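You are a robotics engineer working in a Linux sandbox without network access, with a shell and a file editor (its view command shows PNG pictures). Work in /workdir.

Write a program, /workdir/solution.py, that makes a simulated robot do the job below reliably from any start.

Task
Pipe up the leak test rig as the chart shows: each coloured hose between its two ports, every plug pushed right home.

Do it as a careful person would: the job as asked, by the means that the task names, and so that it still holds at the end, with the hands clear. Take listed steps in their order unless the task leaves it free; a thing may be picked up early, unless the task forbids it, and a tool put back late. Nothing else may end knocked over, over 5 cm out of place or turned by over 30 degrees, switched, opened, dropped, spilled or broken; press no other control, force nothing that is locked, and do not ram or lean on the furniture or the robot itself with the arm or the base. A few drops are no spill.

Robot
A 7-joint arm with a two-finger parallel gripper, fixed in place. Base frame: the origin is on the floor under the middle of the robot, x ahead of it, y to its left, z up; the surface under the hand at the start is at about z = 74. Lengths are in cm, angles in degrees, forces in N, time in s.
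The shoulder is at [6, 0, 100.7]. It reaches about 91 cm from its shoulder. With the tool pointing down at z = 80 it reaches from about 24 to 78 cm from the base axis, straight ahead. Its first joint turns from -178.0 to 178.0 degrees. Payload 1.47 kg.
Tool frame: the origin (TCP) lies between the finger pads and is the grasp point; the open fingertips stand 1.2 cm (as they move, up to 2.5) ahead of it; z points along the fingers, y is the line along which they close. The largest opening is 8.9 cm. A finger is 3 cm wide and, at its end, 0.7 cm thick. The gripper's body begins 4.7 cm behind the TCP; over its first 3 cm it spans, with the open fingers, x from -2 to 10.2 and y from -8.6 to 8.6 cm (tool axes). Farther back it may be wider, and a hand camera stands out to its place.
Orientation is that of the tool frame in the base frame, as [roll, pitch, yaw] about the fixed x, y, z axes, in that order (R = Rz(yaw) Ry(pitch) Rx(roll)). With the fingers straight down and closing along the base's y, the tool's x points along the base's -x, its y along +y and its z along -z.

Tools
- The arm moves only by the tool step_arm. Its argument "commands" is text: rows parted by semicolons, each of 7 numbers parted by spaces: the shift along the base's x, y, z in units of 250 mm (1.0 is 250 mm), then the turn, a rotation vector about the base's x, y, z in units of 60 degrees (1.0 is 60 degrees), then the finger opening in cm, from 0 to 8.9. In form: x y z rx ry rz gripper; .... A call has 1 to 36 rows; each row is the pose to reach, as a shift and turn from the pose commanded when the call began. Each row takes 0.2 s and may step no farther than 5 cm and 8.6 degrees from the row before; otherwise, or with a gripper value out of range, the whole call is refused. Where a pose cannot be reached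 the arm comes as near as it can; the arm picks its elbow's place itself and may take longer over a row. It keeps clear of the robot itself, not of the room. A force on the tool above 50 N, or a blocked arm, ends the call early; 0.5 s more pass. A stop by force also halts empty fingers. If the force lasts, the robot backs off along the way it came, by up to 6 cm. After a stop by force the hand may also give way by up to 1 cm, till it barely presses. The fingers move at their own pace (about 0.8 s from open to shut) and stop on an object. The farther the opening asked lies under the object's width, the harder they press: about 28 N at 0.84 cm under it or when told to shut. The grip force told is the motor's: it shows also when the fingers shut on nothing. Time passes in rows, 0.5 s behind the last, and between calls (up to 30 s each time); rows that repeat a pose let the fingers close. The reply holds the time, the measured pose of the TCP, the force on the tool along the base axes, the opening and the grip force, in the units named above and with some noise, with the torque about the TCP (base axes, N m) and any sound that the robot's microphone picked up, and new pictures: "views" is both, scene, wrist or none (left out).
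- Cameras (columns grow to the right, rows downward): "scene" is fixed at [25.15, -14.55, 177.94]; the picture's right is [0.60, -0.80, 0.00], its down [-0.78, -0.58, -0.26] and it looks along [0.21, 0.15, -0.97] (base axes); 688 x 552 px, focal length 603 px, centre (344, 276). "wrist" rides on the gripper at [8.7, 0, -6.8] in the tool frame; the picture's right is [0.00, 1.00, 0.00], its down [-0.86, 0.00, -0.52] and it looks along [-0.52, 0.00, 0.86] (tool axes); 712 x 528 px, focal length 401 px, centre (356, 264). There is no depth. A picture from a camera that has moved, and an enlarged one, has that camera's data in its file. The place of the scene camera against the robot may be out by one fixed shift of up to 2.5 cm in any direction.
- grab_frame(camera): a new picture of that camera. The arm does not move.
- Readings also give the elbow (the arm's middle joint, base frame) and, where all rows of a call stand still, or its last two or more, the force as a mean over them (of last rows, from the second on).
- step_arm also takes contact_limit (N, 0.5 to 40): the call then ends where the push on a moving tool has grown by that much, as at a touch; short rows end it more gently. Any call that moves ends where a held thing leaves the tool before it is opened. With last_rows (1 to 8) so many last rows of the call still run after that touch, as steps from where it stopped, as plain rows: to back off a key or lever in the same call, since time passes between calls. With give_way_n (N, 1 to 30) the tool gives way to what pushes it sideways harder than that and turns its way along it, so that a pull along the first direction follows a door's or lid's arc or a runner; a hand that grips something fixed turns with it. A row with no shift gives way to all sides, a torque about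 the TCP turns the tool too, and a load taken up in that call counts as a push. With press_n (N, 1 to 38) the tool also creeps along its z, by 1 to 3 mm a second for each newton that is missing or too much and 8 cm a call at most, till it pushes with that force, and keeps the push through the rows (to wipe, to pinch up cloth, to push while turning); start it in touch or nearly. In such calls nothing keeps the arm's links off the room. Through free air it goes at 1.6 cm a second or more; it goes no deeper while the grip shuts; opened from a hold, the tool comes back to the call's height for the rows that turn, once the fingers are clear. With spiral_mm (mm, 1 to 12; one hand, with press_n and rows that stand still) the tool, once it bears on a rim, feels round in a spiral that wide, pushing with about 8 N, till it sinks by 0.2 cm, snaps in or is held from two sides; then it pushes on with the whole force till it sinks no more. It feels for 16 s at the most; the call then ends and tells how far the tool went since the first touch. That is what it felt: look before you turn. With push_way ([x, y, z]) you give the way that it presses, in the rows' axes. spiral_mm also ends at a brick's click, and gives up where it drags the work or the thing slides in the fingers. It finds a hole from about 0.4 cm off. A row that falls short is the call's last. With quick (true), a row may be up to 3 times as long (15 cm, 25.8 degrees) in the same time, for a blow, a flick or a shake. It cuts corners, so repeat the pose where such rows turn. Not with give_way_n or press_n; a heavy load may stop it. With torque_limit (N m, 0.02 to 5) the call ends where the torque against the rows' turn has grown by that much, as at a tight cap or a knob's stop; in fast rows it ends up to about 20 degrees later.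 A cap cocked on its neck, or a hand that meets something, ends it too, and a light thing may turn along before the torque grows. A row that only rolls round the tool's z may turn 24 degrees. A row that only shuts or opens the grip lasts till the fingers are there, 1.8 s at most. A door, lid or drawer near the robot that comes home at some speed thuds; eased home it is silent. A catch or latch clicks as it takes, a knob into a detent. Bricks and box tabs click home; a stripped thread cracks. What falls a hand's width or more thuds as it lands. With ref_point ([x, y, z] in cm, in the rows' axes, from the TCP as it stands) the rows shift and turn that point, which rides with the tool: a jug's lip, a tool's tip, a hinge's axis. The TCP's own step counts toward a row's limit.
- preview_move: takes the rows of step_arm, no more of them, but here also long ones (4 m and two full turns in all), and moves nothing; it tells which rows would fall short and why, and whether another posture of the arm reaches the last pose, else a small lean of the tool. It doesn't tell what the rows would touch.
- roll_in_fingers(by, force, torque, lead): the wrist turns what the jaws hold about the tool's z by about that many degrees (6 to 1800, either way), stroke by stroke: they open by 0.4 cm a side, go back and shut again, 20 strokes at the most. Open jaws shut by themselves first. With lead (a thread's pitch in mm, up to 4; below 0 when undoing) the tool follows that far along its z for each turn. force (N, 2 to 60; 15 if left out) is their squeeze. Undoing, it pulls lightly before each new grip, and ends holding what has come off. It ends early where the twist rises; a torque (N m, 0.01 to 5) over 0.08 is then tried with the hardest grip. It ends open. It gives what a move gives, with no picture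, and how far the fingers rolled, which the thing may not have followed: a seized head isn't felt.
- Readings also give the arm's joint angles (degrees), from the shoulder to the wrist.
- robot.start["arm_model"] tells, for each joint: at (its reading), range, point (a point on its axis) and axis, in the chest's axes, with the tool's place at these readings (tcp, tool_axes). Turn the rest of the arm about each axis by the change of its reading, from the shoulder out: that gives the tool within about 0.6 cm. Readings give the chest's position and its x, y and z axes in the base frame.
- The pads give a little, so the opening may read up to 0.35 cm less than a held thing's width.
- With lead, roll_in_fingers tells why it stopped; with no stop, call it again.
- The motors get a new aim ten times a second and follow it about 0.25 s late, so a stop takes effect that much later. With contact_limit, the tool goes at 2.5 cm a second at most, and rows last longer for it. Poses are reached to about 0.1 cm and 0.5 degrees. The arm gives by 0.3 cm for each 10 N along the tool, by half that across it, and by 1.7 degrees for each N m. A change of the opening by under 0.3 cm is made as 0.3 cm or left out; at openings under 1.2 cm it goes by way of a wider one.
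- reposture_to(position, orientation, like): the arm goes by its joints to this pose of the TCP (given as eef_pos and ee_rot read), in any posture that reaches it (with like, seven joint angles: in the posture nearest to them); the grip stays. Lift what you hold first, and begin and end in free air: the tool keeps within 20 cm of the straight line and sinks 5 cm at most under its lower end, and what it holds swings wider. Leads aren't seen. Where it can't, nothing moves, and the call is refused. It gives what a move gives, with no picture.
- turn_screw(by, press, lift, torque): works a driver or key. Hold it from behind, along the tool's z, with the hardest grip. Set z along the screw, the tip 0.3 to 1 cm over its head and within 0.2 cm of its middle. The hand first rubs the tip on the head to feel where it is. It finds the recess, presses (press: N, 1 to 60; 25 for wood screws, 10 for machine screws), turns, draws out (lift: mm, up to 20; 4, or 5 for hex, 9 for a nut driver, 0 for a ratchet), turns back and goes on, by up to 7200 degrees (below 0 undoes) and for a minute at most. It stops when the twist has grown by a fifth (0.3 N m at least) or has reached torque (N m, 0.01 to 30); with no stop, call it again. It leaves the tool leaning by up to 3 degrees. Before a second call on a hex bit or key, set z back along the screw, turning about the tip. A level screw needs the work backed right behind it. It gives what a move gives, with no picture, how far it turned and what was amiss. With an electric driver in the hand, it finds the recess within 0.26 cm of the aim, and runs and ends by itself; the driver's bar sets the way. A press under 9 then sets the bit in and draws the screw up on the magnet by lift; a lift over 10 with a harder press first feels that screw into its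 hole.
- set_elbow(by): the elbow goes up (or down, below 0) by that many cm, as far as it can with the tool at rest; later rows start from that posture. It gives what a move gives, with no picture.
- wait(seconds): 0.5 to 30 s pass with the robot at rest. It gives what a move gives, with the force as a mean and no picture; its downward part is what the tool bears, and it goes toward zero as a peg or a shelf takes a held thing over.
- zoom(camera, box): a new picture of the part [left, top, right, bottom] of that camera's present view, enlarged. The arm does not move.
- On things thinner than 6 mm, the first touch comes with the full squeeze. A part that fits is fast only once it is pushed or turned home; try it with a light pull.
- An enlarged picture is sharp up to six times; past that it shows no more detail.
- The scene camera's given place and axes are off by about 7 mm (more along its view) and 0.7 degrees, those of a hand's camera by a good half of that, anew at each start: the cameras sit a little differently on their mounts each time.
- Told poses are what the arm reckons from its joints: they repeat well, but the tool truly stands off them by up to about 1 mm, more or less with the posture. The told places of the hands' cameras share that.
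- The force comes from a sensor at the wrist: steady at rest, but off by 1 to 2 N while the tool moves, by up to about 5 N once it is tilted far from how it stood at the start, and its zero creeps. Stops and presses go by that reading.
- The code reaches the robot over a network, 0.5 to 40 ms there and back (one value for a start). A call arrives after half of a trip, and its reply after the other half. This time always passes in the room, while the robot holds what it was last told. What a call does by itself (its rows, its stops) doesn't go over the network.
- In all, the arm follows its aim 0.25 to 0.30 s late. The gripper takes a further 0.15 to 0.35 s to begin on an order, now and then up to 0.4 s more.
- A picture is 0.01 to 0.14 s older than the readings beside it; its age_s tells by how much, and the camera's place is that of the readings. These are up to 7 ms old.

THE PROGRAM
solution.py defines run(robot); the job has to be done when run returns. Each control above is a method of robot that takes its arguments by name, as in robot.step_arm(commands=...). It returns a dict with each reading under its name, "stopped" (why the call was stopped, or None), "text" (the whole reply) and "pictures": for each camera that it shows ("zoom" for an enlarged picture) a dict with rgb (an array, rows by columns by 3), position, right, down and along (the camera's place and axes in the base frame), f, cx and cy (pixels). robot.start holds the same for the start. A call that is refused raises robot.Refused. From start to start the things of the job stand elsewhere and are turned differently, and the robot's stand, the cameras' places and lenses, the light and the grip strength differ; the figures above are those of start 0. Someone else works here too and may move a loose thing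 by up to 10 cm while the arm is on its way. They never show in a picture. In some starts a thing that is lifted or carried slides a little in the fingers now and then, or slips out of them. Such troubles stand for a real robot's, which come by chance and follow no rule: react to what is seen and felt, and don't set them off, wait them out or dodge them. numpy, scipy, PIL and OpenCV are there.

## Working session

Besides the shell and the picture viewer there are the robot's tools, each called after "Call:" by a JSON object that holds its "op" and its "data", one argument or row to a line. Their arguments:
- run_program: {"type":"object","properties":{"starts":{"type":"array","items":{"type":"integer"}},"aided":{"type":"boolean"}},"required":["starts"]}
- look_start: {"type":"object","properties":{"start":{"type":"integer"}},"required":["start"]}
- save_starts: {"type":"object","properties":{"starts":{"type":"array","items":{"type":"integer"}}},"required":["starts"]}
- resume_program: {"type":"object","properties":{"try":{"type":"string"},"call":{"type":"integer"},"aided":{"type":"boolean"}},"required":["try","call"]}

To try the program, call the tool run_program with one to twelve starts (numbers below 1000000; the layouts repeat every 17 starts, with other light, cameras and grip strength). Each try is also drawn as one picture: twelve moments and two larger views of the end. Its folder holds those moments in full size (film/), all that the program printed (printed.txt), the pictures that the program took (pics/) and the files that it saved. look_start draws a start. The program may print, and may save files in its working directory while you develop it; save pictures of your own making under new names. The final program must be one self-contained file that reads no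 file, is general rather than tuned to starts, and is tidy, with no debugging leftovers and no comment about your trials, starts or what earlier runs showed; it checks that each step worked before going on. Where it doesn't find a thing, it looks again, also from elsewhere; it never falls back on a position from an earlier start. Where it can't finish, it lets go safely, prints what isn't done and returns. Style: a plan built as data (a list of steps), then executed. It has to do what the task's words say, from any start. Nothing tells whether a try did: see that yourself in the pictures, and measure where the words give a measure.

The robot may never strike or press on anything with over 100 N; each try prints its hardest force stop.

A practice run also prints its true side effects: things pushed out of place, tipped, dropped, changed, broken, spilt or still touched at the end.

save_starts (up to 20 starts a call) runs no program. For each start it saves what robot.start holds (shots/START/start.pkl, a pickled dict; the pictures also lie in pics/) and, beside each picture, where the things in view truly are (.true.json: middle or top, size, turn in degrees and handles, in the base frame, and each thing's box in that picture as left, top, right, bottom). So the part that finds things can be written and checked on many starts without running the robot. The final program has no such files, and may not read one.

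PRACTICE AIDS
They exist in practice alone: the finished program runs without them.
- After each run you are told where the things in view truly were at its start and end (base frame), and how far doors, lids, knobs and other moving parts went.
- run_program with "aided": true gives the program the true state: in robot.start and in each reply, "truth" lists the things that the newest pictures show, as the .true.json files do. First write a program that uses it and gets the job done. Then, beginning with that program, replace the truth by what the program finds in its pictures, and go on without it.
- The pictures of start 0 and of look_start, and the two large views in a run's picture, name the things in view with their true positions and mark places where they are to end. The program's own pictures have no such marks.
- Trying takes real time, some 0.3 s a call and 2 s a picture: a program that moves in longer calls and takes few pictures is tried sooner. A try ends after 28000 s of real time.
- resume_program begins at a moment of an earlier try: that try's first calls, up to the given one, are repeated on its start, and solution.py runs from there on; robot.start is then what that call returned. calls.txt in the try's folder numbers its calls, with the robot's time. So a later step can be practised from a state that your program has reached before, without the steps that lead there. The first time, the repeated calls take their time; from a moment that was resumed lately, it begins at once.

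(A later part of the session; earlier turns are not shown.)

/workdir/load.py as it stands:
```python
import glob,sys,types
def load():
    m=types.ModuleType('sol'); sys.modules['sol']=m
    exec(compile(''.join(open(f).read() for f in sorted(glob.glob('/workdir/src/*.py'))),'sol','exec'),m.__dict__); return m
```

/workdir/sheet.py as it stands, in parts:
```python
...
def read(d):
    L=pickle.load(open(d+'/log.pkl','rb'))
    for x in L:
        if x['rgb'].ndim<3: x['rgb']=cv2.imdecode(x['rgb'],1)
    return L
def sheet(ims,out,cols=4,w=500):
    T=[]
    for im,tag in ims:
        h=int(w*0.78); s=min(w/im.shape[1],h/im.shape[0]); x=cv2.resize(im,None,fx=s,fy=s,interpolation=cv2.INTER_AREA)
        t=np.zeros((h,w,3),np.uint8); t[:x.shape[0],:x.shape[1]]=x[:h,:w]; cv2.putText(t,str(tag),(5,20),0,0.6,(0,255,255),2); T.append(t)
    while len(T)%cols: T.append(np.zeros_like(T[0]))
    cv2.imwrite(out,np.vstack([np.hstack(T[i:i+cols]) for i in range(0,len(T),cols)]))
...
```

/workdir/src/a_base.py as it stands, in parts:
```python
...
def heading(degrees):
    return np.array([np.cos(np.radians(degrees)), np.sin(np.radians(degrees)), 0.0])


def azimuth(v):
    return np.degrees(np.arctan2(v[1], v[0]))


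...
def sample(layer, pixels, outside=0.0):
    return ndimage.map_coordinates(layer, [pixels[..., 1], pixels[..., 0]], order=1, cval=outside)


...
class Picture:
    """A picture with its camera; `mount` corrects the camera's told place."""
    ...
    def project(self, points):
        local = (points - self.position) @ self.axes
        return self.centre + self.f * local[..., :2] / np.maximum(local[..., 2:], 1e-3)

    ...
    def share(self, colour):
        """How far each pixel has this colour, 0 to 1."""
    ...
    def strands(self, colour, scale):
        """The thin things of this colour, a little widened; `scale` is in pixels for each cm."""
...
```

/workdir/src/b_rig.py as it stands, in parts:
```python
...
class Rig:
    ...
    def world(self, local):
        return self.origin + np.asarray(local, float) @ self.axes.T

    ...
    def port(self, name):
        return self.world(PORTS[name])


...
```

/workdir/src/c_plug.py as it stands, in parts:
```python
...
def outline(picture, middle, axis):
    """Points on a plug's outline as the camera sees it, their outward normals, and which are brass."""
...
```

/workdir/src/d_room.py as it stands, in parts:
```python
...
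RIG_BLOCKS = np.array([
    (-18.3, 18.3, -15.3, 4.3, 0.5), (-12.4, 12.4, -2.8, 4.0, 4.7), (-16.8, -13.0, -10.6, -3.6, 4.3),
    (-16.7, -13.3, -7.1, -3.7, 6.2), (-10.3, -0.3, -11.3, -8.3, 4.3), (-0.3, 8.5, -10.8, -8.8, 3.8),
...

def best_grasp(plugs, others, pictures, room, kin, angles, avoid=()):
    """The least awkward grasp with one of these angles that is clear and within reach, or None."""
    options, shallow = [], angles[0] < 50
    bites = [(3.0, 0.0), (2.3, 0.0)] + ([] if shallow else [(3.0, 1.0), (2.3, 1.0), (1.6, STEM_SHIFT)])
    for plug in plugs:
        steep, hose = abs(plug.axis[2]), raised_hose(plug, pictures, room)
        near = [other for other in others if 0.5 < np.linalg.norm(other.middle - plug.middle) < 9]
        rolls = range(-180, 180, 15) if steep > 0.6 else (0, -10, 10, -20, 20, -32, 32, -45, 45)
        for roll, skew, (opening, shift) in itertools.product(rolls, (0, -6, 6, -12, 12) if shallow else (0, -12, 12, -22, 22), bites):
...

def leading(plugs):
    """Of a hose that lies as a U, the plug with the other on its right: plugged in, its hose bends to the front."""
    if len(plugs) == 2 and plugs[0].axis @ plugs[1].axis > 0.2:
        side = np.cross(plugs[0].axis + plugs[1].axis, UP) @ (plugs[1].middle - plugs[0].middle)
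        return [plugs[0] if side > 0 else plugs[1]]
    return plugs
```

View /workdir/my/sheet.png

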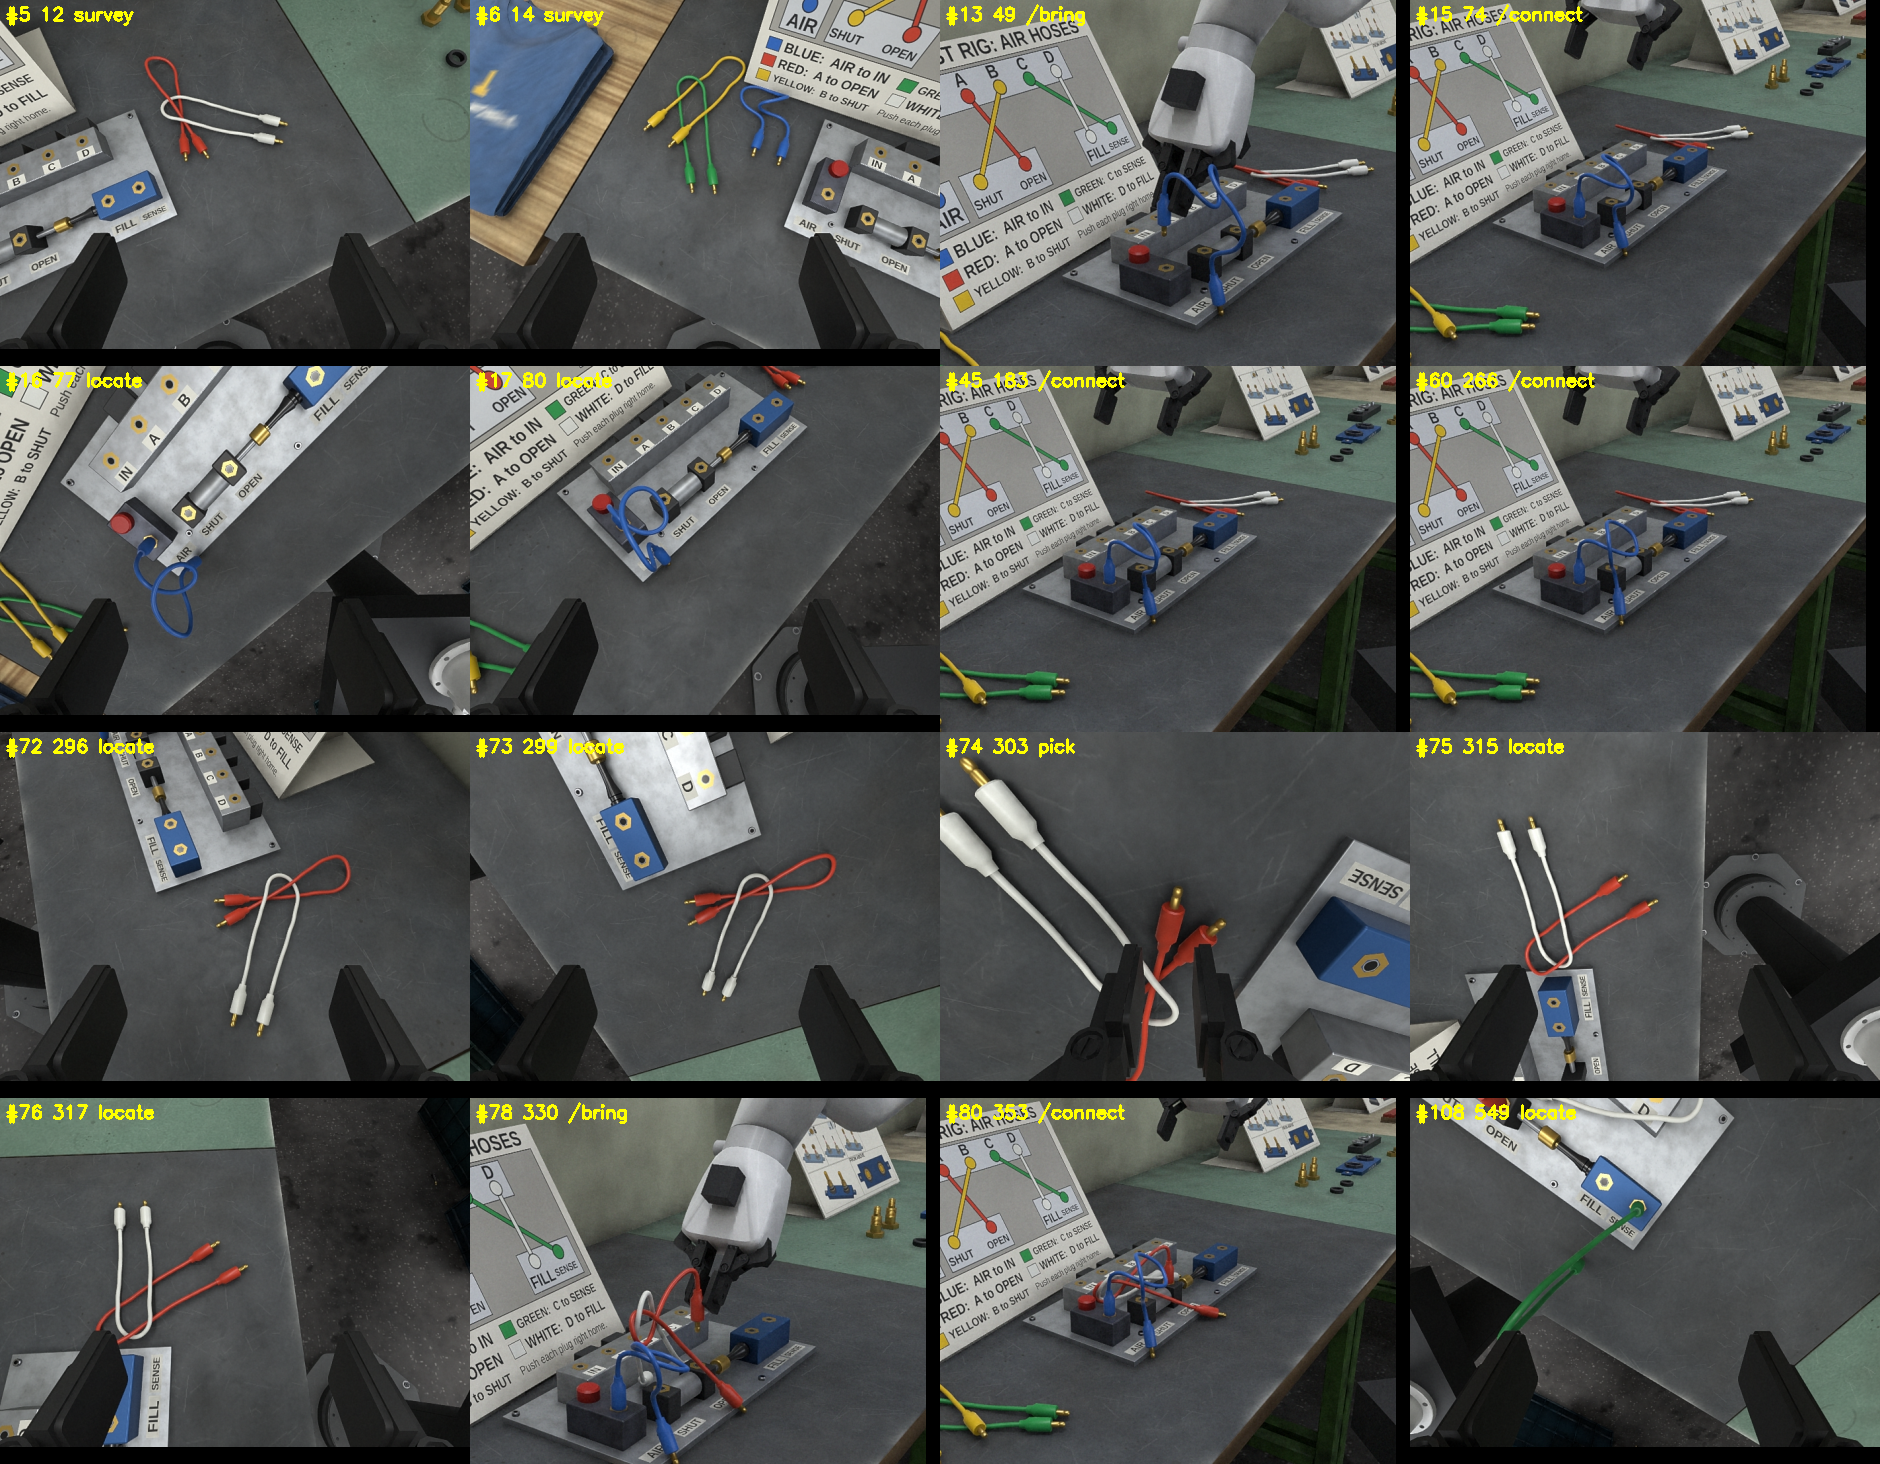

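```bash
cd /workdir; python3 - <<'EOF'
import pickle,json,glob,numpy as np,cv2,sheet
from load import load; S=load()
ims=[]
for s in range(17):
    st=pickle.load(open(f'shots/{s}/start.pkl','rb')); d=st['pictures']['scene']; pic=S.Picture(d)
    T=json.load(open(glob.glob(f'shots/{s}/pics/*scene.true.json')[0])); T=T if isinstance(T,list) else T.get('things',T)
    P=np.array([t['centre'] for t in T if 'hose' in t['name'] and 'chart' not in t['name']])
    c=P.mean(0); right=-90 if abs(S.azimuth(c))<20 else -45
    rig=S.Rig([*(55.5*S.heading(right+90) if right==-90 else np.array([46,43,0]))[:2],74],right)
    u,v=np.meshgrid(np.linspace(-56,50,930),np.linspace(12,-34,404))
    px=pic.project(rig.world(np.stack([u,v,0*u+0.5],-1))).astype(np.float32)
    im=cv2.remap(d['rgb'],px[...,0],px[...,1],cv2.INTER_CUBIC)[...,::-1].copy()
    im=cv2.resize(im,None,fx=0.68,fy=0.68,interpolation=cv2.INTER_AREA); cv2.putText(im,str(s),(5,25),0,0.9,(0,255,255),2); ims.append(im)
ims.append(0*ims[0])
cv2.imwrite('my/sheet.png',np.vstack([np.hstack(ims[i:i+3]) for i in range(0,18,3)]))
EOF
```

```text
(no output)
```

View /workdir/my/sheet.png

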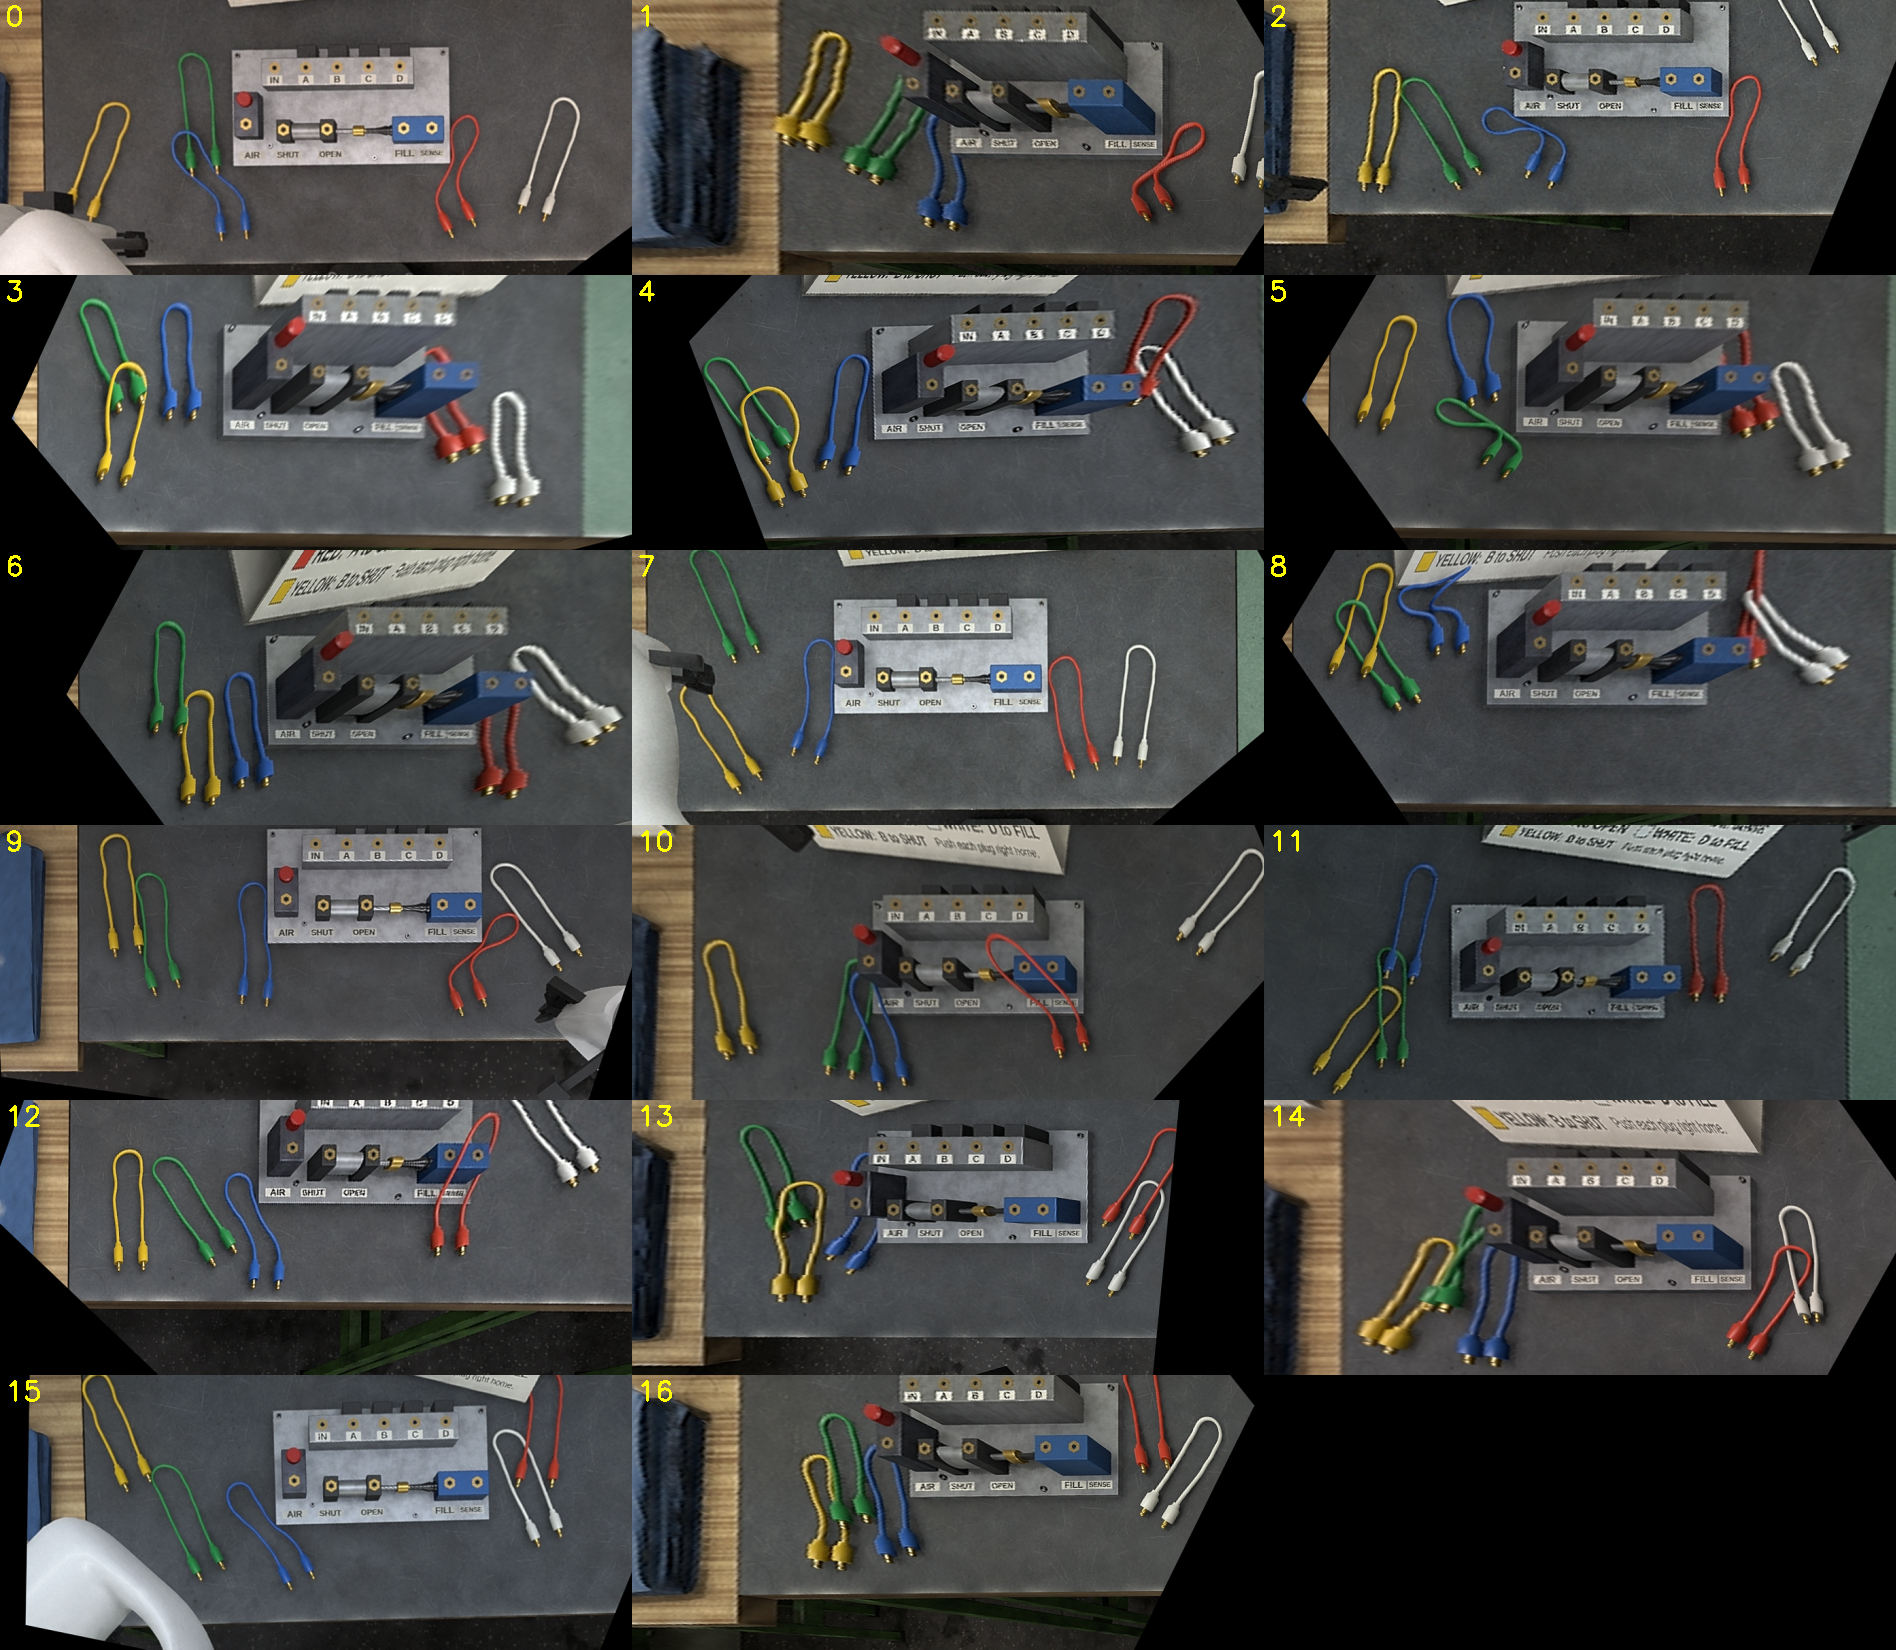

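```bash
cd /workdir; cat > t10.py <<'EOF'
import sys,pickle,numpy as np,cv2,sheet
from load import load; S=load()
def groups(run):
    L=sheet.read(run); o,r,m=pickle.load(open(run+'/rig.pkl','rb')); rig=S.Rig(o,r); G=[]; last=-9
    for i,x in enumerate(L):
        if 'check_ports' in x['tag']:
            if i-last>1 or len(G[-1])==3: G.append([])
            G[-1].append((S.Picture(x,m),x)); last=i
    return rig,G
if __name__=='__main__':
    rig,G=groups(sys.argv[1]); ims=[]
    for pic,x in G[int(sys.argv[2])]:
        im=cv2.resize(x['rgb'][...,::-1],None,fx=2,fy=2,interpolation=cv2.INTER_CUBIC)
        for name in S.PORTS:
            pts,n,b=S.outline(pic,rig.port(name)+S.FACE*S.UP,-S.UP)
            for q in pic.project(pts[~b]): cv2.circle(im,tuple(np.round(2*q+.5).astype(int)),1,(255,0,255),-1)
        ims.append(im[250:800,100:1324])
    cv2.imwrite('my/sheet.png',np.vstack(ims))
EOF
python3 t10.py runs/018_start0 0
```

```text
(no output)
```

View /workdir/my/sheet.png

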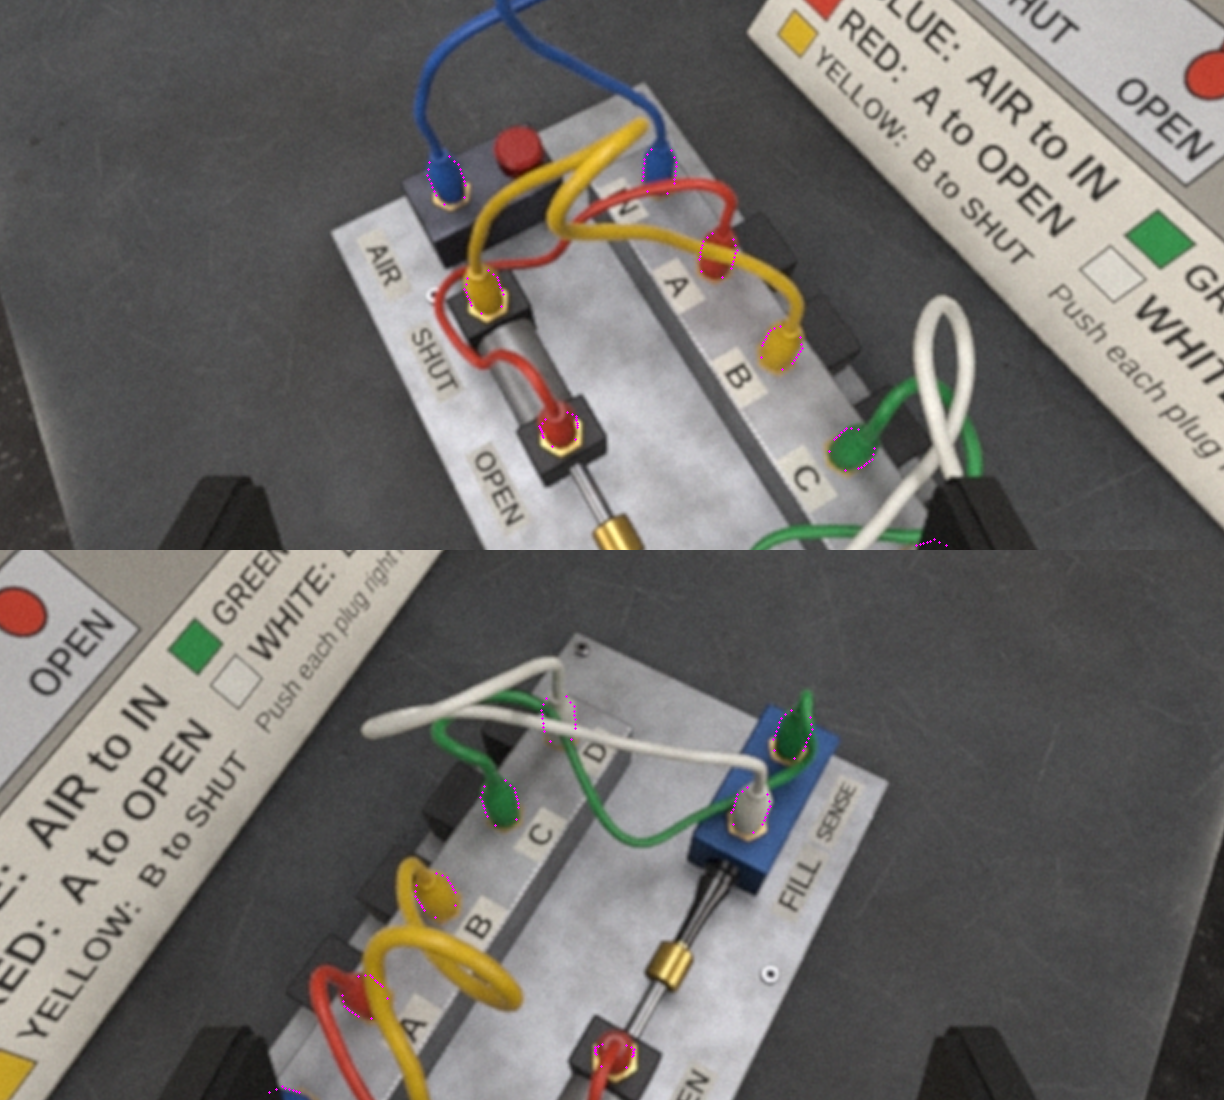

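```bash
cd /workdir; grep -n -B4 '^! pick\|^! unplug\|^! enter' runs/018_start0/trace.txt | cut -c1-200 | head -42; echo; grep -B3 '^! pick' runs/018_start8/trace.txt | cut -c1-190 | head -16;  grep -B8 '^! enter' runs/018_start13/trace.txt | cut -c1-330; grep -B4 '^! pick' runs/018_start1[03]/trace.txt -h | cut -c1-230; grep -B5 '^! bring' runs/018_start0/trace.txt -h | cut -c1-230
```

```text
273-   191 step_a 1  250.1 [44.8, -2.3, 82.62] [-165, 43, -99] F [-1.8, 0.0, 4.5] op 1.56 q [-7, 2, -16, 148, 70, 49, 25]  
274-   192 step_a 1  250.9 [44.78, -2.32, 82.6] [-164, 44, -99] F [-1.1, 0.2, 8.7] op 1.56 q [-7, 2, -16, 148, 70, 50, 25]  
275-   193 step_a 3 {'press_n': 9, 'spiral_mm': 5, 'push_way': [0, 0, -1]} 267.9 [45.2, -3.2, 81.03] [-164, 41, -99] F [0.1, -0.5, 1.1] op 1.48 q [-7, 5, -16, 147, 71, 47, 22] stopped in row 3: it san
276-      TEXT gles: [-6.7, 4.8, -15.5, 147.2, 71.4, 47.2, 22.5] | elbow: [13.29, -2.3, 129.5] | joints allow a turn about the tool's z of: [150.0, -190.0] | the tool went since the first touch: [0.44
277:! enter the plug does not find the bore
--
630-   437 step_a 5  598.8 [42.1, 20.19, 82.88] [-170, -14, -177] F [-0.2, -0.5, 0.1] op 3.0 q [31, 14, -1, 122, -3, 61, -152]  
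631-   438 pic#66 grab_frame wrist
632-   439 step_a 1  599.6 [42.29, 19.4, 78.95] [-170, -14, -177] F [-0.5, -0.3, -0.7] op 3.0 q [30, 18, -1, 124, -4, 55, -152]  
633-   440 step_a 5 {'contact_limit': 6} 601.1 [42.25, 19.23, 77.57] [-170, -14, -176] F [-0.9, -0.7, 0.7] op 2.95 q [30, 19, -1, 125, -4, 52, -152] stopped in row 5: the force on the tool changed by 
634:! pick something is under the fingers
--
656-   453 step_a 5  618.2 [40.99, 20.04, 82.91] [-170, 14, -172] F [-0.5, -0.5, 0.3] op 3.04 q [34, -2, 0, 148, -32, 30, -126]  
657-   454 pic#70 grab_frame wrist
658-   455 step_a 1  619.1 [41.08, 19.36, 79.12] [-170, 14, -172] F [0.1, -0.2, 0.7] op 3.04 q [33, 4, -1, 148, -38, 24, -121]  
659-   456 step_a 6 {'contact_limit': 6} 620.7 [41.07, 19.04, 77.6] [-170, 14, -172] F [-0.3, -0.5, 1.2] op 3.0 q [32, 7, -2, 148, -42, 22, -118] stopped in row 5: the force on the tool changed by as 
660:! pick something is under the fingers
--
1190-   830 step_a 4  1122.6 [44.07, -4.63, 87.91] [180, 30, -110] F [-0.6, -0.7, 0.0] op 3.0 q [-19, -7, -2, 144, 39, 52, 62]  
1191-   831 step_a 1  1123.4 [44.82, -2.89, 84.23] [-180, 30, -110] F [-0.3, -0.7, 0.2] op 3.0 q [-17, -2, 0, 145, 45, 45, 58]  
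1192-   832 step_a 5 {'contact_limit': 6} 1124.9 [45.08, -1.98, 82.5] [-180, 30, -110] F [-0.3, -0.4, -0.2] op 3.0 q [-16, 0, 1, 145, 48, 42, 56]  
1193-   833 step_a 1  1126.3 [45.1, -2.07, 82.68] [-180, 30, -110] F [-1.6, -1.2, 3.8] op 0.92 q [-16, 0, 1, 145, 48, 42, 57]  
1194:! unplug the fingers did not shut on the plug alone
--
1207-   841 step_a 4  1136.3 [44.13, -4.58, 87.91] [180, 30, -110] F [-0.8, -0.7, 0.2] op 3.0 q [-21, -8, 1, 144, 39, 52, 62]  
1208-   842 step_a 1  1137.1 [44.73, -2.97, 84.31] [180, 30, -110] F [-0.3, -1.0, -0.2] op 3.0 q [-19, -2, 2, 145, 45, 46, 58]  
1209-   843 step_a 6 {'contact_limit': 6} 1138.8 [45.11, -1.91, 82.47] [-180, 30, -110] F [-0.4, -0.5, -0.2] op 3.0 q [-18, 1, 3, 145, 48, 42, 56]  
1210-   844 step_a 1  1140.2 [45.14, -2.03, 82.73] [-180, 30, -110] F [-2.4, -1.8, 5.8] op 0.92 q [-18, 0, 3, 145, 48, 42, 56]  
1211:! unplug the fingers did not shut on the plug alone
--
1224-   852 step_a 4  1150.2 [44.13, -4.5, 87.89] [180, 30, -110] F [-0.3, -0.4, 0.0] op 3.0 q [-20, -8, -1, 144, 39, 52, 62]  
1225-   853 step_a 1  1151.0 [44.74, -2.91, 84.26] [180, 30, -110] F [-0.4, -0.6, 0.0] op 3.0 q [-18, -2, 1, 145, 45, 46, 58]  
1226-   854 step_a 5 {'contact_limit': 6} 1152.5 [45.03, -2.02, 82.5] [-180, 30, -110] F [-0.6, -0.6, 0.0] op 3.0 q [-16, 0, 2, 146, 48, 42, 56]  
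1227-   855 step_a 1  1154.1 [45.03, -2.12, 82.66] [-180, 30, -110] F [-1.9, -1.8, 3.8] op 0.92 q [-17, 0, 2, 146, 48, 42, 56]  
1228:! unplug the fingers did not shut on the plug alone
--
1241-   863 step_a 4  1164.8 [44.2, -4.55, 87.9] [180, 30, -110] F [-0.5, -0.5, 0.1] op 3.04 q [-22, -7, 1, 143, 40, 52, 62]  
1242-   864 step_a 1  1165.5 [44.7, -2.83, 84.29] [180, 30, -110] F [-0.3, 0.0, -0.5] op 3.04 q [-20, -2, 2, 145, 45, 46, 59]  
1243-   865 step_a 5 {'contact_limit': 6} 1167.1 [45.09, -2.06, 82.49] [-180, 30, -110] F [-0.5, -0.7, 0.0] op 3.04 q [-18, 0, 4, 146, 48, 42, 56]  
1244-   866 step_a 1  1168.4 [45.07, -2.16, 82.63] [-180, 30, -110] F [-2.0, -1.6, 3.5] op 0.92 q [-18, 0, 3, 146, 48, 42, 57]  
1245:! unplug the fingers did not shut on the plug alone

   195 step_a 2  236.6 [28.51, 41.97, 80.36] [162, 32, -98] F [0.1, -0.5, 0.1] op 3.0 q [48, 13, 6, 136, 71, 31, 84]  
   196 step_a 6 {'contact_limit': 6} 238.4 [27.96, 42.91, 78.52] [162, 32, -98] F [-0.2, -0.7, 0.2] op 3.0 q [49, 16, 7, 135, 75, 28, 81]  
   197 step_a 1  239.8 [27.95, 42.91, 78.52] [162, 32, -98] F [-0.2, -0.7, 0.3] op 0.0 q [49, 16, 7, 135, 75, 28, 81]  
! pick the fingers did not shut on the plug alone
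--
   223 step_a 1  273.2 [25.83, 46.08, 81.66] [170, 14, 178] F [0.2, -0.3, -0.3] op 3.0 q [71, 13, -3, 133, -24, 21, -90]  
   224 step_a 6 {'contact_limit': 6} 275.0 [26.64, 46.24, 79.8] [170, 14, 178] F [-0.3, -0.6, 0.3] op 3.0 q [70, 16, -4, 133, -25, 18, -90]  
   225 step_a 1  276.3 [26.63, 46.24, 79.81] [170, 14, 178] F [-0.3, -0.3, 0.4] op 0.0 q [70, 16, -4, 133, -25, 18, -90]  
! pick the fingers did not shut on the plug alone
--
   573 step_a 14  713.3 [42.67, 23.79, 80.43] [-178, 30, 97] F [0.0, -0.9, 0.1] op 2.95 q [30, 23, 14, 117, -30, 65, -34]  
   574 step_a 6 {'contact_limit': 6} 715.0 [42.65, 22.86, 78.46] [-179, 30, 97] F [-0.2, -0.6, 0.5] op 2.95 q [30, 24, 13, 119, -32, 62, -32]  
   575 step_a 1  716.4 [42.65, 22.86, 78.47] [-179, 30, 97] F [-0.3, -0.5, 0.3] op 0.0 q [30, 24, 13, 119, -32, 62, -32]  
! pick the fingers did not shut on the plug alone
--
   674 step_a 1  841.9 [37.91, 41.68, 103.04] [168, -37, -31] F [-0.1, -1.0, 0.3] op 2.27 q [67, 22, 1, 83, -34, 96, 106]  
< measure_hold held [-0.33 0.03 3.02] ang38.1 y0.035 s3.51 err[-0.18 0.17 -0.08] yaw-82 tilt2/1 prior err[-0.16 0.20 -0.02] yaw-50 tilt0/1
   183 step_a 6  253.4 [41.08, 37.39, 83.23] [-177, 38, -43] F [-0.2, -0.2, 0.0] op 1.48 q [35, 24, -2, 113, 46, 60, 48]  
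> enter 
   184 step_a 1  254.2 [41.09, 37.4, 82.93] [-177, 38, -43] F [-0.3, -0.2, -0.3] op 1.48 q [34, 24, -2, 113, 46, 59, 47]  
   185 step_a 1  255.1 [41.09, 37.38, 82.71] [-177, 38, -43] F [-0.7, -0.7, 2.2] op 1.48 q [34, 25, -2, 113, 46, 59, 47]  
   186 step_a 1  255.9 [41.12, 37.39, 82.69] [-177, 38, -43] F [-2.0, -1.8, 8.2] op 1.48 q [34, 25, -2, 113, 46, 60, 47]  
   187 step_a 3 {'press_n': 9, 'spiral_mm': 5, 'push_way': [0, 0, -1]} 270.9 [41.83, 37.35, 81.29] [-176, 37, -45] F [0.1, -0.9, 1.0] op 1.48 q [34, 25, -1, 114, 48, 55, 46] stopped in row 3: it sank and bears again, or is held from two sides; the commanded pose is now the measured one {'the tool went since the first touch': [0.
      TEXT ngles: [34.0, 25.3, -0.7, 114.4, 47.7, 54.8, 46.4] | elbow: [20.41, 9.59, 124.9] | joints allow a turn about the tool's z of: [130.0, -290.0] | the tool went since the first touch: [0.69, -0.06, -1.39] | chest position: [-0.0, 0.01, 100.7] | chest axes: [[1.0, 0.0, 0.0], [0.0, 1.0, 0.0], [0.0, 0.0, 1.0]] | stopped in 
! enter the plug does not find the bore
   128 step_a 1  175.8 [48.32, 8.36, 78.7] [-161, -60, -136] F [0.6, 0.9, -0.7] op 3.04 q [29, 47, 0, 90, -32, 97, 167]  
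   129 step_a 5 {'contact_limit': 6} 177.3 [48.57, 8.04, 76.82] [-160, -59, -136] F [-0.1, 1.1, 2.1] op 3.04 q [29, 50, 0, 90, -32, 95, 168]  
   130 step_a 1  178.7 [48.56, 8.04, 76.82] [-160, -59, -137] F [0.8, 0.6, -0.6] op 1.52 q [29, 49, 0, 90, -32, 95, 168]  
   131 step_a 4  180.0 [47.73, 9.3, 84.65] [-160, -59, -136] F [0.7, 0.5, -0.7] op 0.0 q [31, 40, 0, 92, -31, 102, 165] stopped in row 4: the held thing left the tool; the commanded pose is now the measured one {'stopped in row 4'
! pick the plug slipped out
--
   156 step_a 1  210.8 [60.43, 12.1, 79.57] [180, -47, 142] F [-0.4, -0.2, -0.1] op 2.96 q [1, 63, -1, 53, 28, 103, -146]  
   157 step_a 6 {'contact_limit': 6} 212.6 [60.49, 12.09, 77.41] [180, -47, 142] F [-0.4, -0.3, 0.0] op 2.96 q [1, 66, -1, 52, 28, 101, -147]  
   158 step_a 1  215.0 [60.48, 12.07, 77.37] [180, -47, 142] F [-1.0, -0.7, 1.5] op 1.48 q [1, 66, -1, 52, 28, 101, -147]  
   159 step_a 4  216.3 [60.49, 12.03, 85.35] [180, -47, 142] F [-0.1, 0.0, 0.3] op 0.0 q [0, 59, 0, 52, 28, 107, -143] stopped in row 4: the held thing left the tool; the commanded pose is now the measured one {'stopped in row 4':
! pick the plug slipped out
   733 step_a 1  1001.3 [37.85, -3.03, 77.51] [148, -21, -159] F [-0.7, -1.0, -0.3] op 1.48 q [-16, 19, 1, 129, 15, 68, 140]  
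   734 step_a 4  1002.6 [37.33, -7.22, 84.4] [148, -21, -159] F [-0.7, -0.9, -0.6] op 1.48 q [-19, 12, -2, 125, 12, 79, 138]  
< pick held [-0.17 0.00 2.96] ang44.2 y0.000 s0.00
> bring D FILL 
   735 step_a 4  1004.0 [39.48, -13.46, 94.07] [148, -21, -159] F [-0.4, -0.8, -0.7] op 0.0 q [-22, 12, -6, 108, 8, 98, 135] stopped in row 4: the held thing left the tool; the commanded pose is now the measured one {'heard': 'thu
! bring the plug slipped out
```

```bash
cd /workdir; awk '/^> enter/{n++} n==3' runs/018_start0/trace.txt | head -44 | cut -c1-150 | sed -e 's/step_a 1 //' -e 's/ q \[.*\]//'
```

```text
> enter 
   122  167.0 [44.78, -2.39, 82.76] [-170, 44, -103] F [0.2, -0.4, 0.2] op 1.51  
   123  167.7 [44.79, -2.39, 82.6] [-170, 44, -103] F [-1.8, 0.0, 4.4] op 1.51  
   124  168.5 [44.76, -2.41, 82.59] [-170, 44, -103] F [-0.8, 0.5, 9.0] op 1.51  
   125 step_a 3 {'press_n': 9, 'spiral_mm': 5, 'push_way': [0, 0, -1]} 176.9 [44.36, -2.06, 82.11] [-170, 44, -104] F [0.0, 0.0, 2.2] op 1.48 q [-18, 
      TEXT es: [-18.1, 2.4, -4.4, 148.3, 68.3, 49.4, 29.3] | elbow: [11.99, -2.39, 129.81] | joints allow a turn about the tool's z of: [140.0, -200.0
< enter sunk 0.96 off[-0.32 -0.42 0.00] n4
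> rock_home -110.01869176694362 
   126  177.9 [44.91, -2.37, 81.92] [180, 46, -110] F [-0.9, 0.3, 5.7] op 1.48  
   127  178.6 [44.89, -2.44, 81.7] [-180, 46, -110] F [0.0, 0.5, 7.7] op 1.48  
   128  179.4 [44.87, -2.45, 81.69] [-179, 46, -110] F [-0.3, -0.3, 11.9] op 1.48  
   129  180.1 [44.91, -2.47, 81.65] [-180, 46, -110] F [-0.2, 0.9, 17.6] op 1.48  
   130  180.9 [44.92, -2.49, 81.57] [180, 46, -110] F [-1.3, -0.2, 19.9] op 1.48  
   131  181.6 [44.89, -2.48, 81.56] [-180, 46, -110] F [0.1, -0.1, 20.0] op 1.48  
   132  182.4 [44.91, -2.47, 81.57] [-180, 46, -110] F [-1.0, -1.2, 20.1] op 1.48  
   133  183.1 [44.93, -2.45, 81.62] [180, 44, -110] F [-1.1, -0.5, 19.3] op 1.48  
   134  183.9 [44.99, -2.5, 81.59] [178, 45, -112] F [0.7, -2.6, 18.1] op 1.48  
   135  184.6 [44.95, -2.6, 81.34] [178, 49, -112] F [-0.1, -1.9, 18.2] op 1.48  
   136  185.4 [44.82, -2.57, 81.25] [-179, 49, -109] F [1.0, 0.0, 19.9] op 1.48  
   137  186.1 [44.74, -2.57, 81.28] [-177, 48, -108] F [1.8, -0.8, 18.4] op 1.48  
   138  186.9 [44.75, -2.48, 81.38] [-176, 45, -107] F [-2.1, -2.9, 20.1] op 1.48  
   139  187.6 [44.83, -2.44, 81.49] [-177, 42, -108] F [-1.5, -5.3, 17.8] op 1.48  
   140  188.4 [44.88, -2.41, 81.53] [-179, 41, -110] F [-2.3, -5.7, 21.4] op 1.48  
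   141  189.1 [45.01, -2.45, 81.51] [178, 41, -112] F [-3.0, -7.2, 19.1] op 1.48  
   142  189.9 [45.05, -2.51, 81.35] [175, 44, -113] F [-2.5, -5.6, 19.4] op 1.51  
   143  190.6 [45.05, -2.56, 81.24] [174, 47, -114] F [-5.1, -4.3, 21.6] op 1.51  
   144  191.4 [45.02, -2.63, 81.1] [174, 49, -114] F [-0.1, -1.9, 17.3] op 1.51  
   145  192.1 [44.94, -2.74, 80.89] [176, 51, -113] F [2.0, -0.3, 17.5] op 1.48  
   146  192.9 [44.83, -2.79, 80.92] [179, 53, -111] F [0.0, 1.6, 26.0] op 1.48  
   147  193.6 [44.73, -2.69, 80.98] [-176, 52, -107] F [2.2, 0.0, 17.8] op 1.48  
   148  194.4 [44.63, -2.64, 80.97] [-174, 51, -106] F [2.5, 1.1, 22.7] op 1.48  
   149  195.1 [44.62, -2.53, 81.08] [-172, 48, -104] F [0.5, -0.7, 19.4] op 1.51  
   150  195.9 [44.69, -2.48, 81.17] [-172, 45, -104] F [2.4, -3.1, 19.4] op 1.51  
   151  196.6 [44.73, -2.43, 81.21] [-174, 42, -106] F [-0.3, -5.1, 20.9] op 1.51  
   152  197.4 [44.76, -2.35, 81.28] [-175, 40, -108] F [-2.2, -8.8, 21.1] op 1.51  
   153  198.3 [44.9, -2.36, 81.34] [-178, 38, -109] F [-0.5, -10.1, 18.4] op 1.48  
   154  199.1 [44.95, -2.32, 81.15] [179, 38, -111] F [-3.0, -10.6, 21.1] op 1.48  
   155  199.8 [45.07, -2.36, 81.1] [177, 39, -112] F [-5.2, -9.5, 22.2] op 1.51  
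   156  200.7 [45.12, -2.43, 80.99] [174, 40, -114] F [-6.3, -9.4, 22.1] op 1.51  
   157  201.4 [45.14, -2.5, 80.92] [172, 42, -115] F [-5.9, -6.5, 22.9] op 1.51  
   158  202.2 [45.14, -2.64, 80.86] [171, 44, -116] F [-5.6, -5.8, 25.7] op 1.51  
   159  202.9 [45.05, -2.81, 80.84] [170, 48, -117] F [-4.7, -4.4, 23.8] op 1.48  
! rock_home the plug did not snap in
   160  203.7 [45.04, -2.81, 80.84] [171, 48, -117] F [0.1, -2.8, 13.1] op 1.48  
```

```bash
cd /workdir; cat > ed.py <<'EOF'
class Ed:
    def __init__(s,f): s.f='/workdir/'+f; s.t=open(s.f).read()
    def sub(s,a,b):
        assert s.t.count(a)>=1,a
        s.t=s.t.replace(a,b,1); return s
    def between(s,a,b,new):
        i=s.t.index(a); j=s.t.index(b,i) if b else len(s.t)
        s.t=s.t[:i]+new+s.t[j:]; return s
    def save(s): open(s.f,'w').write(s.t)
EOF
python3 - <<'EOF'
from ed import Ed
e=Ed('src/d_room.py')
e.sub("(-18.3, 18.3, -15.3, 4.3, 0.5)","(-18.5, 18.5, -15.5, 4.5, 0.5)")
e.sub("def best_grasp(plugs, others, pictures, room, kin, angles, avoid=()):","def best_grasp(plugs, others, pictures, room, kin, angles, avoid):")
e.between("def leading(plugs):",None,'''def handedness(plug, plugs):
    """Of a hose that lies as a U: 1 if this plug has the other on its right, -1 if on its left, else 0."""
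    sides = [np.cross(plug.axis + other.axis, UP) @ (other.middle - plug.middle)
             for other in plugs if other is not plug and plug.axis @ other.axis > -0.5]
    return int(np.sign(sum(sides)))


def cover(pictures, upper, lower, rig):
    """The area, in square cm, over which one hose is seen to lie across another."""
    u, v = (grid.ravel() for grid in np.meshgrid(np.arange(-56, 50, 0.2), np.arange(-32, 10, 0.2)))
    points = rig.world(np.column_stack([u, v, np.full(len(u), 0.8)])[(np.abs(u) > 13) | (v < -12)])
    area = 0.0
    for picture in pictures:
        scale = picture.f / (picture.position[2] - rig.table)
        pixels, below = picture.project(points), picture.strands(lower, scale)
        spots = points[sample(picture.strands(upper, scale) * picture.share(upper), pixels) > 0.5]
        bridged = np.zeros(len(spots), bool)
        for turn, gap in itertools.product(range(0, 180, 12), (0.7, 1.2)):
            line = spots[:, None] + np.outer((-gap - 0.8, -gap - 0.4, -gap, gap, gap + 0.4, gap + 0.8), heading(turn))
            bridged |= (sample(below * picture.share(lower), picture.project(line)) > 0.4).all(axis=1)
        area += 0.04 * bridged.sum()
    return area
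''')
e.save()
EOF
cat > t11.py <<'EOF'
import sys,pickle,numpy as np,cv2,sheet,glob,itertools,time
from load import load; S=load()
ims=[]
for run in sys.argv[1:]:
    try: L=sheet.read(run); o,r,m=pickle.load(open(run+'/rig.pkl','rb'))
    except Exception as x: print(run,x); continue
    rig=S.Rig(o,r); X=[x for x in L if 'survey' in x['tag']][-2:]; pics=[S.Picture(x,m) for x in X]; t=time.time()
    C={(a,b):S.cover(pics,a,b,rig) for a,b in itertools.permutations(S.COLOURS,2)}
    print(run,{f'{a}>{b}':round(float(c),2) for (a,b),c in C.items() if c>0},round(time.time()-t,1))
    ims+=[(x['rgb'][40:400,130:590,::-1].copy(),run[5:]) for x in X[::-1]]
sheet.sheet(ims,'my/sheet.png',4,460)
EOF
ls -d runs/01[0-9]*; python3 t11.py runs/018_start{0,8,10,13} runs/011_start{3,6,20,23}
```

```text
runs/010_start0
runs/010_start13
runs/010_start3
runs/010_start6
runs/011_start20
runs/011_start23
runs/011_start3
runs/011_start6
runs/012_start0
runs/012_start10
runs/012_start13
runs/012_start8
runs/013_start0
runs/014_start0
runs/014_start10
runs/014_start13
runs/014_start8
runs/015_start13
runs/016_start13
runs/017_start13
runs/018_start0
runs/018_start10
runs/018_start13
runs/018_start8
runs/018_start0 {'blue>green': 0.24, 'green>blue': 0.24} 0.9
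runs/018_start8 {'blue>white': 0.08, 'red>white': 0.48, 'yellow>green': 0.84, 'yellow>white': 3.16, 'green>yellow': 0.28, 'white>red': 1.32, 'white>yellow': 0.24} 0.9
runs/018_start10 {'blue>green': 0.68, 'blue>white': 0.8, 'red>blue': 0.08, 'red>white': 0.84, 'green>blue': 0.08, 'white>blue': 0.04, 'white>red': 0.12} 0.9
runs/018_start13 {'blue>white': 0.12, 'red>white': 0.16, 'yellow>green': 0.24, 'yellow>white': 0.44, 'green>yellow': 0.16} 0.9
runs/011_start3 {'blue>white': 0.04, 'yellow>green': 0.72, 'green>yellow': 0.16} 1.0
runs/011_start6 {} 0.8
runs/011_start20 {'blue>white': 0.28, 'yellow>green': 0.68, 'green>yellow': 0.12} 0.9
runs/011_start23 [Errno 2] No such file or directory: 'runs/011_start23/rig.pkl'
```

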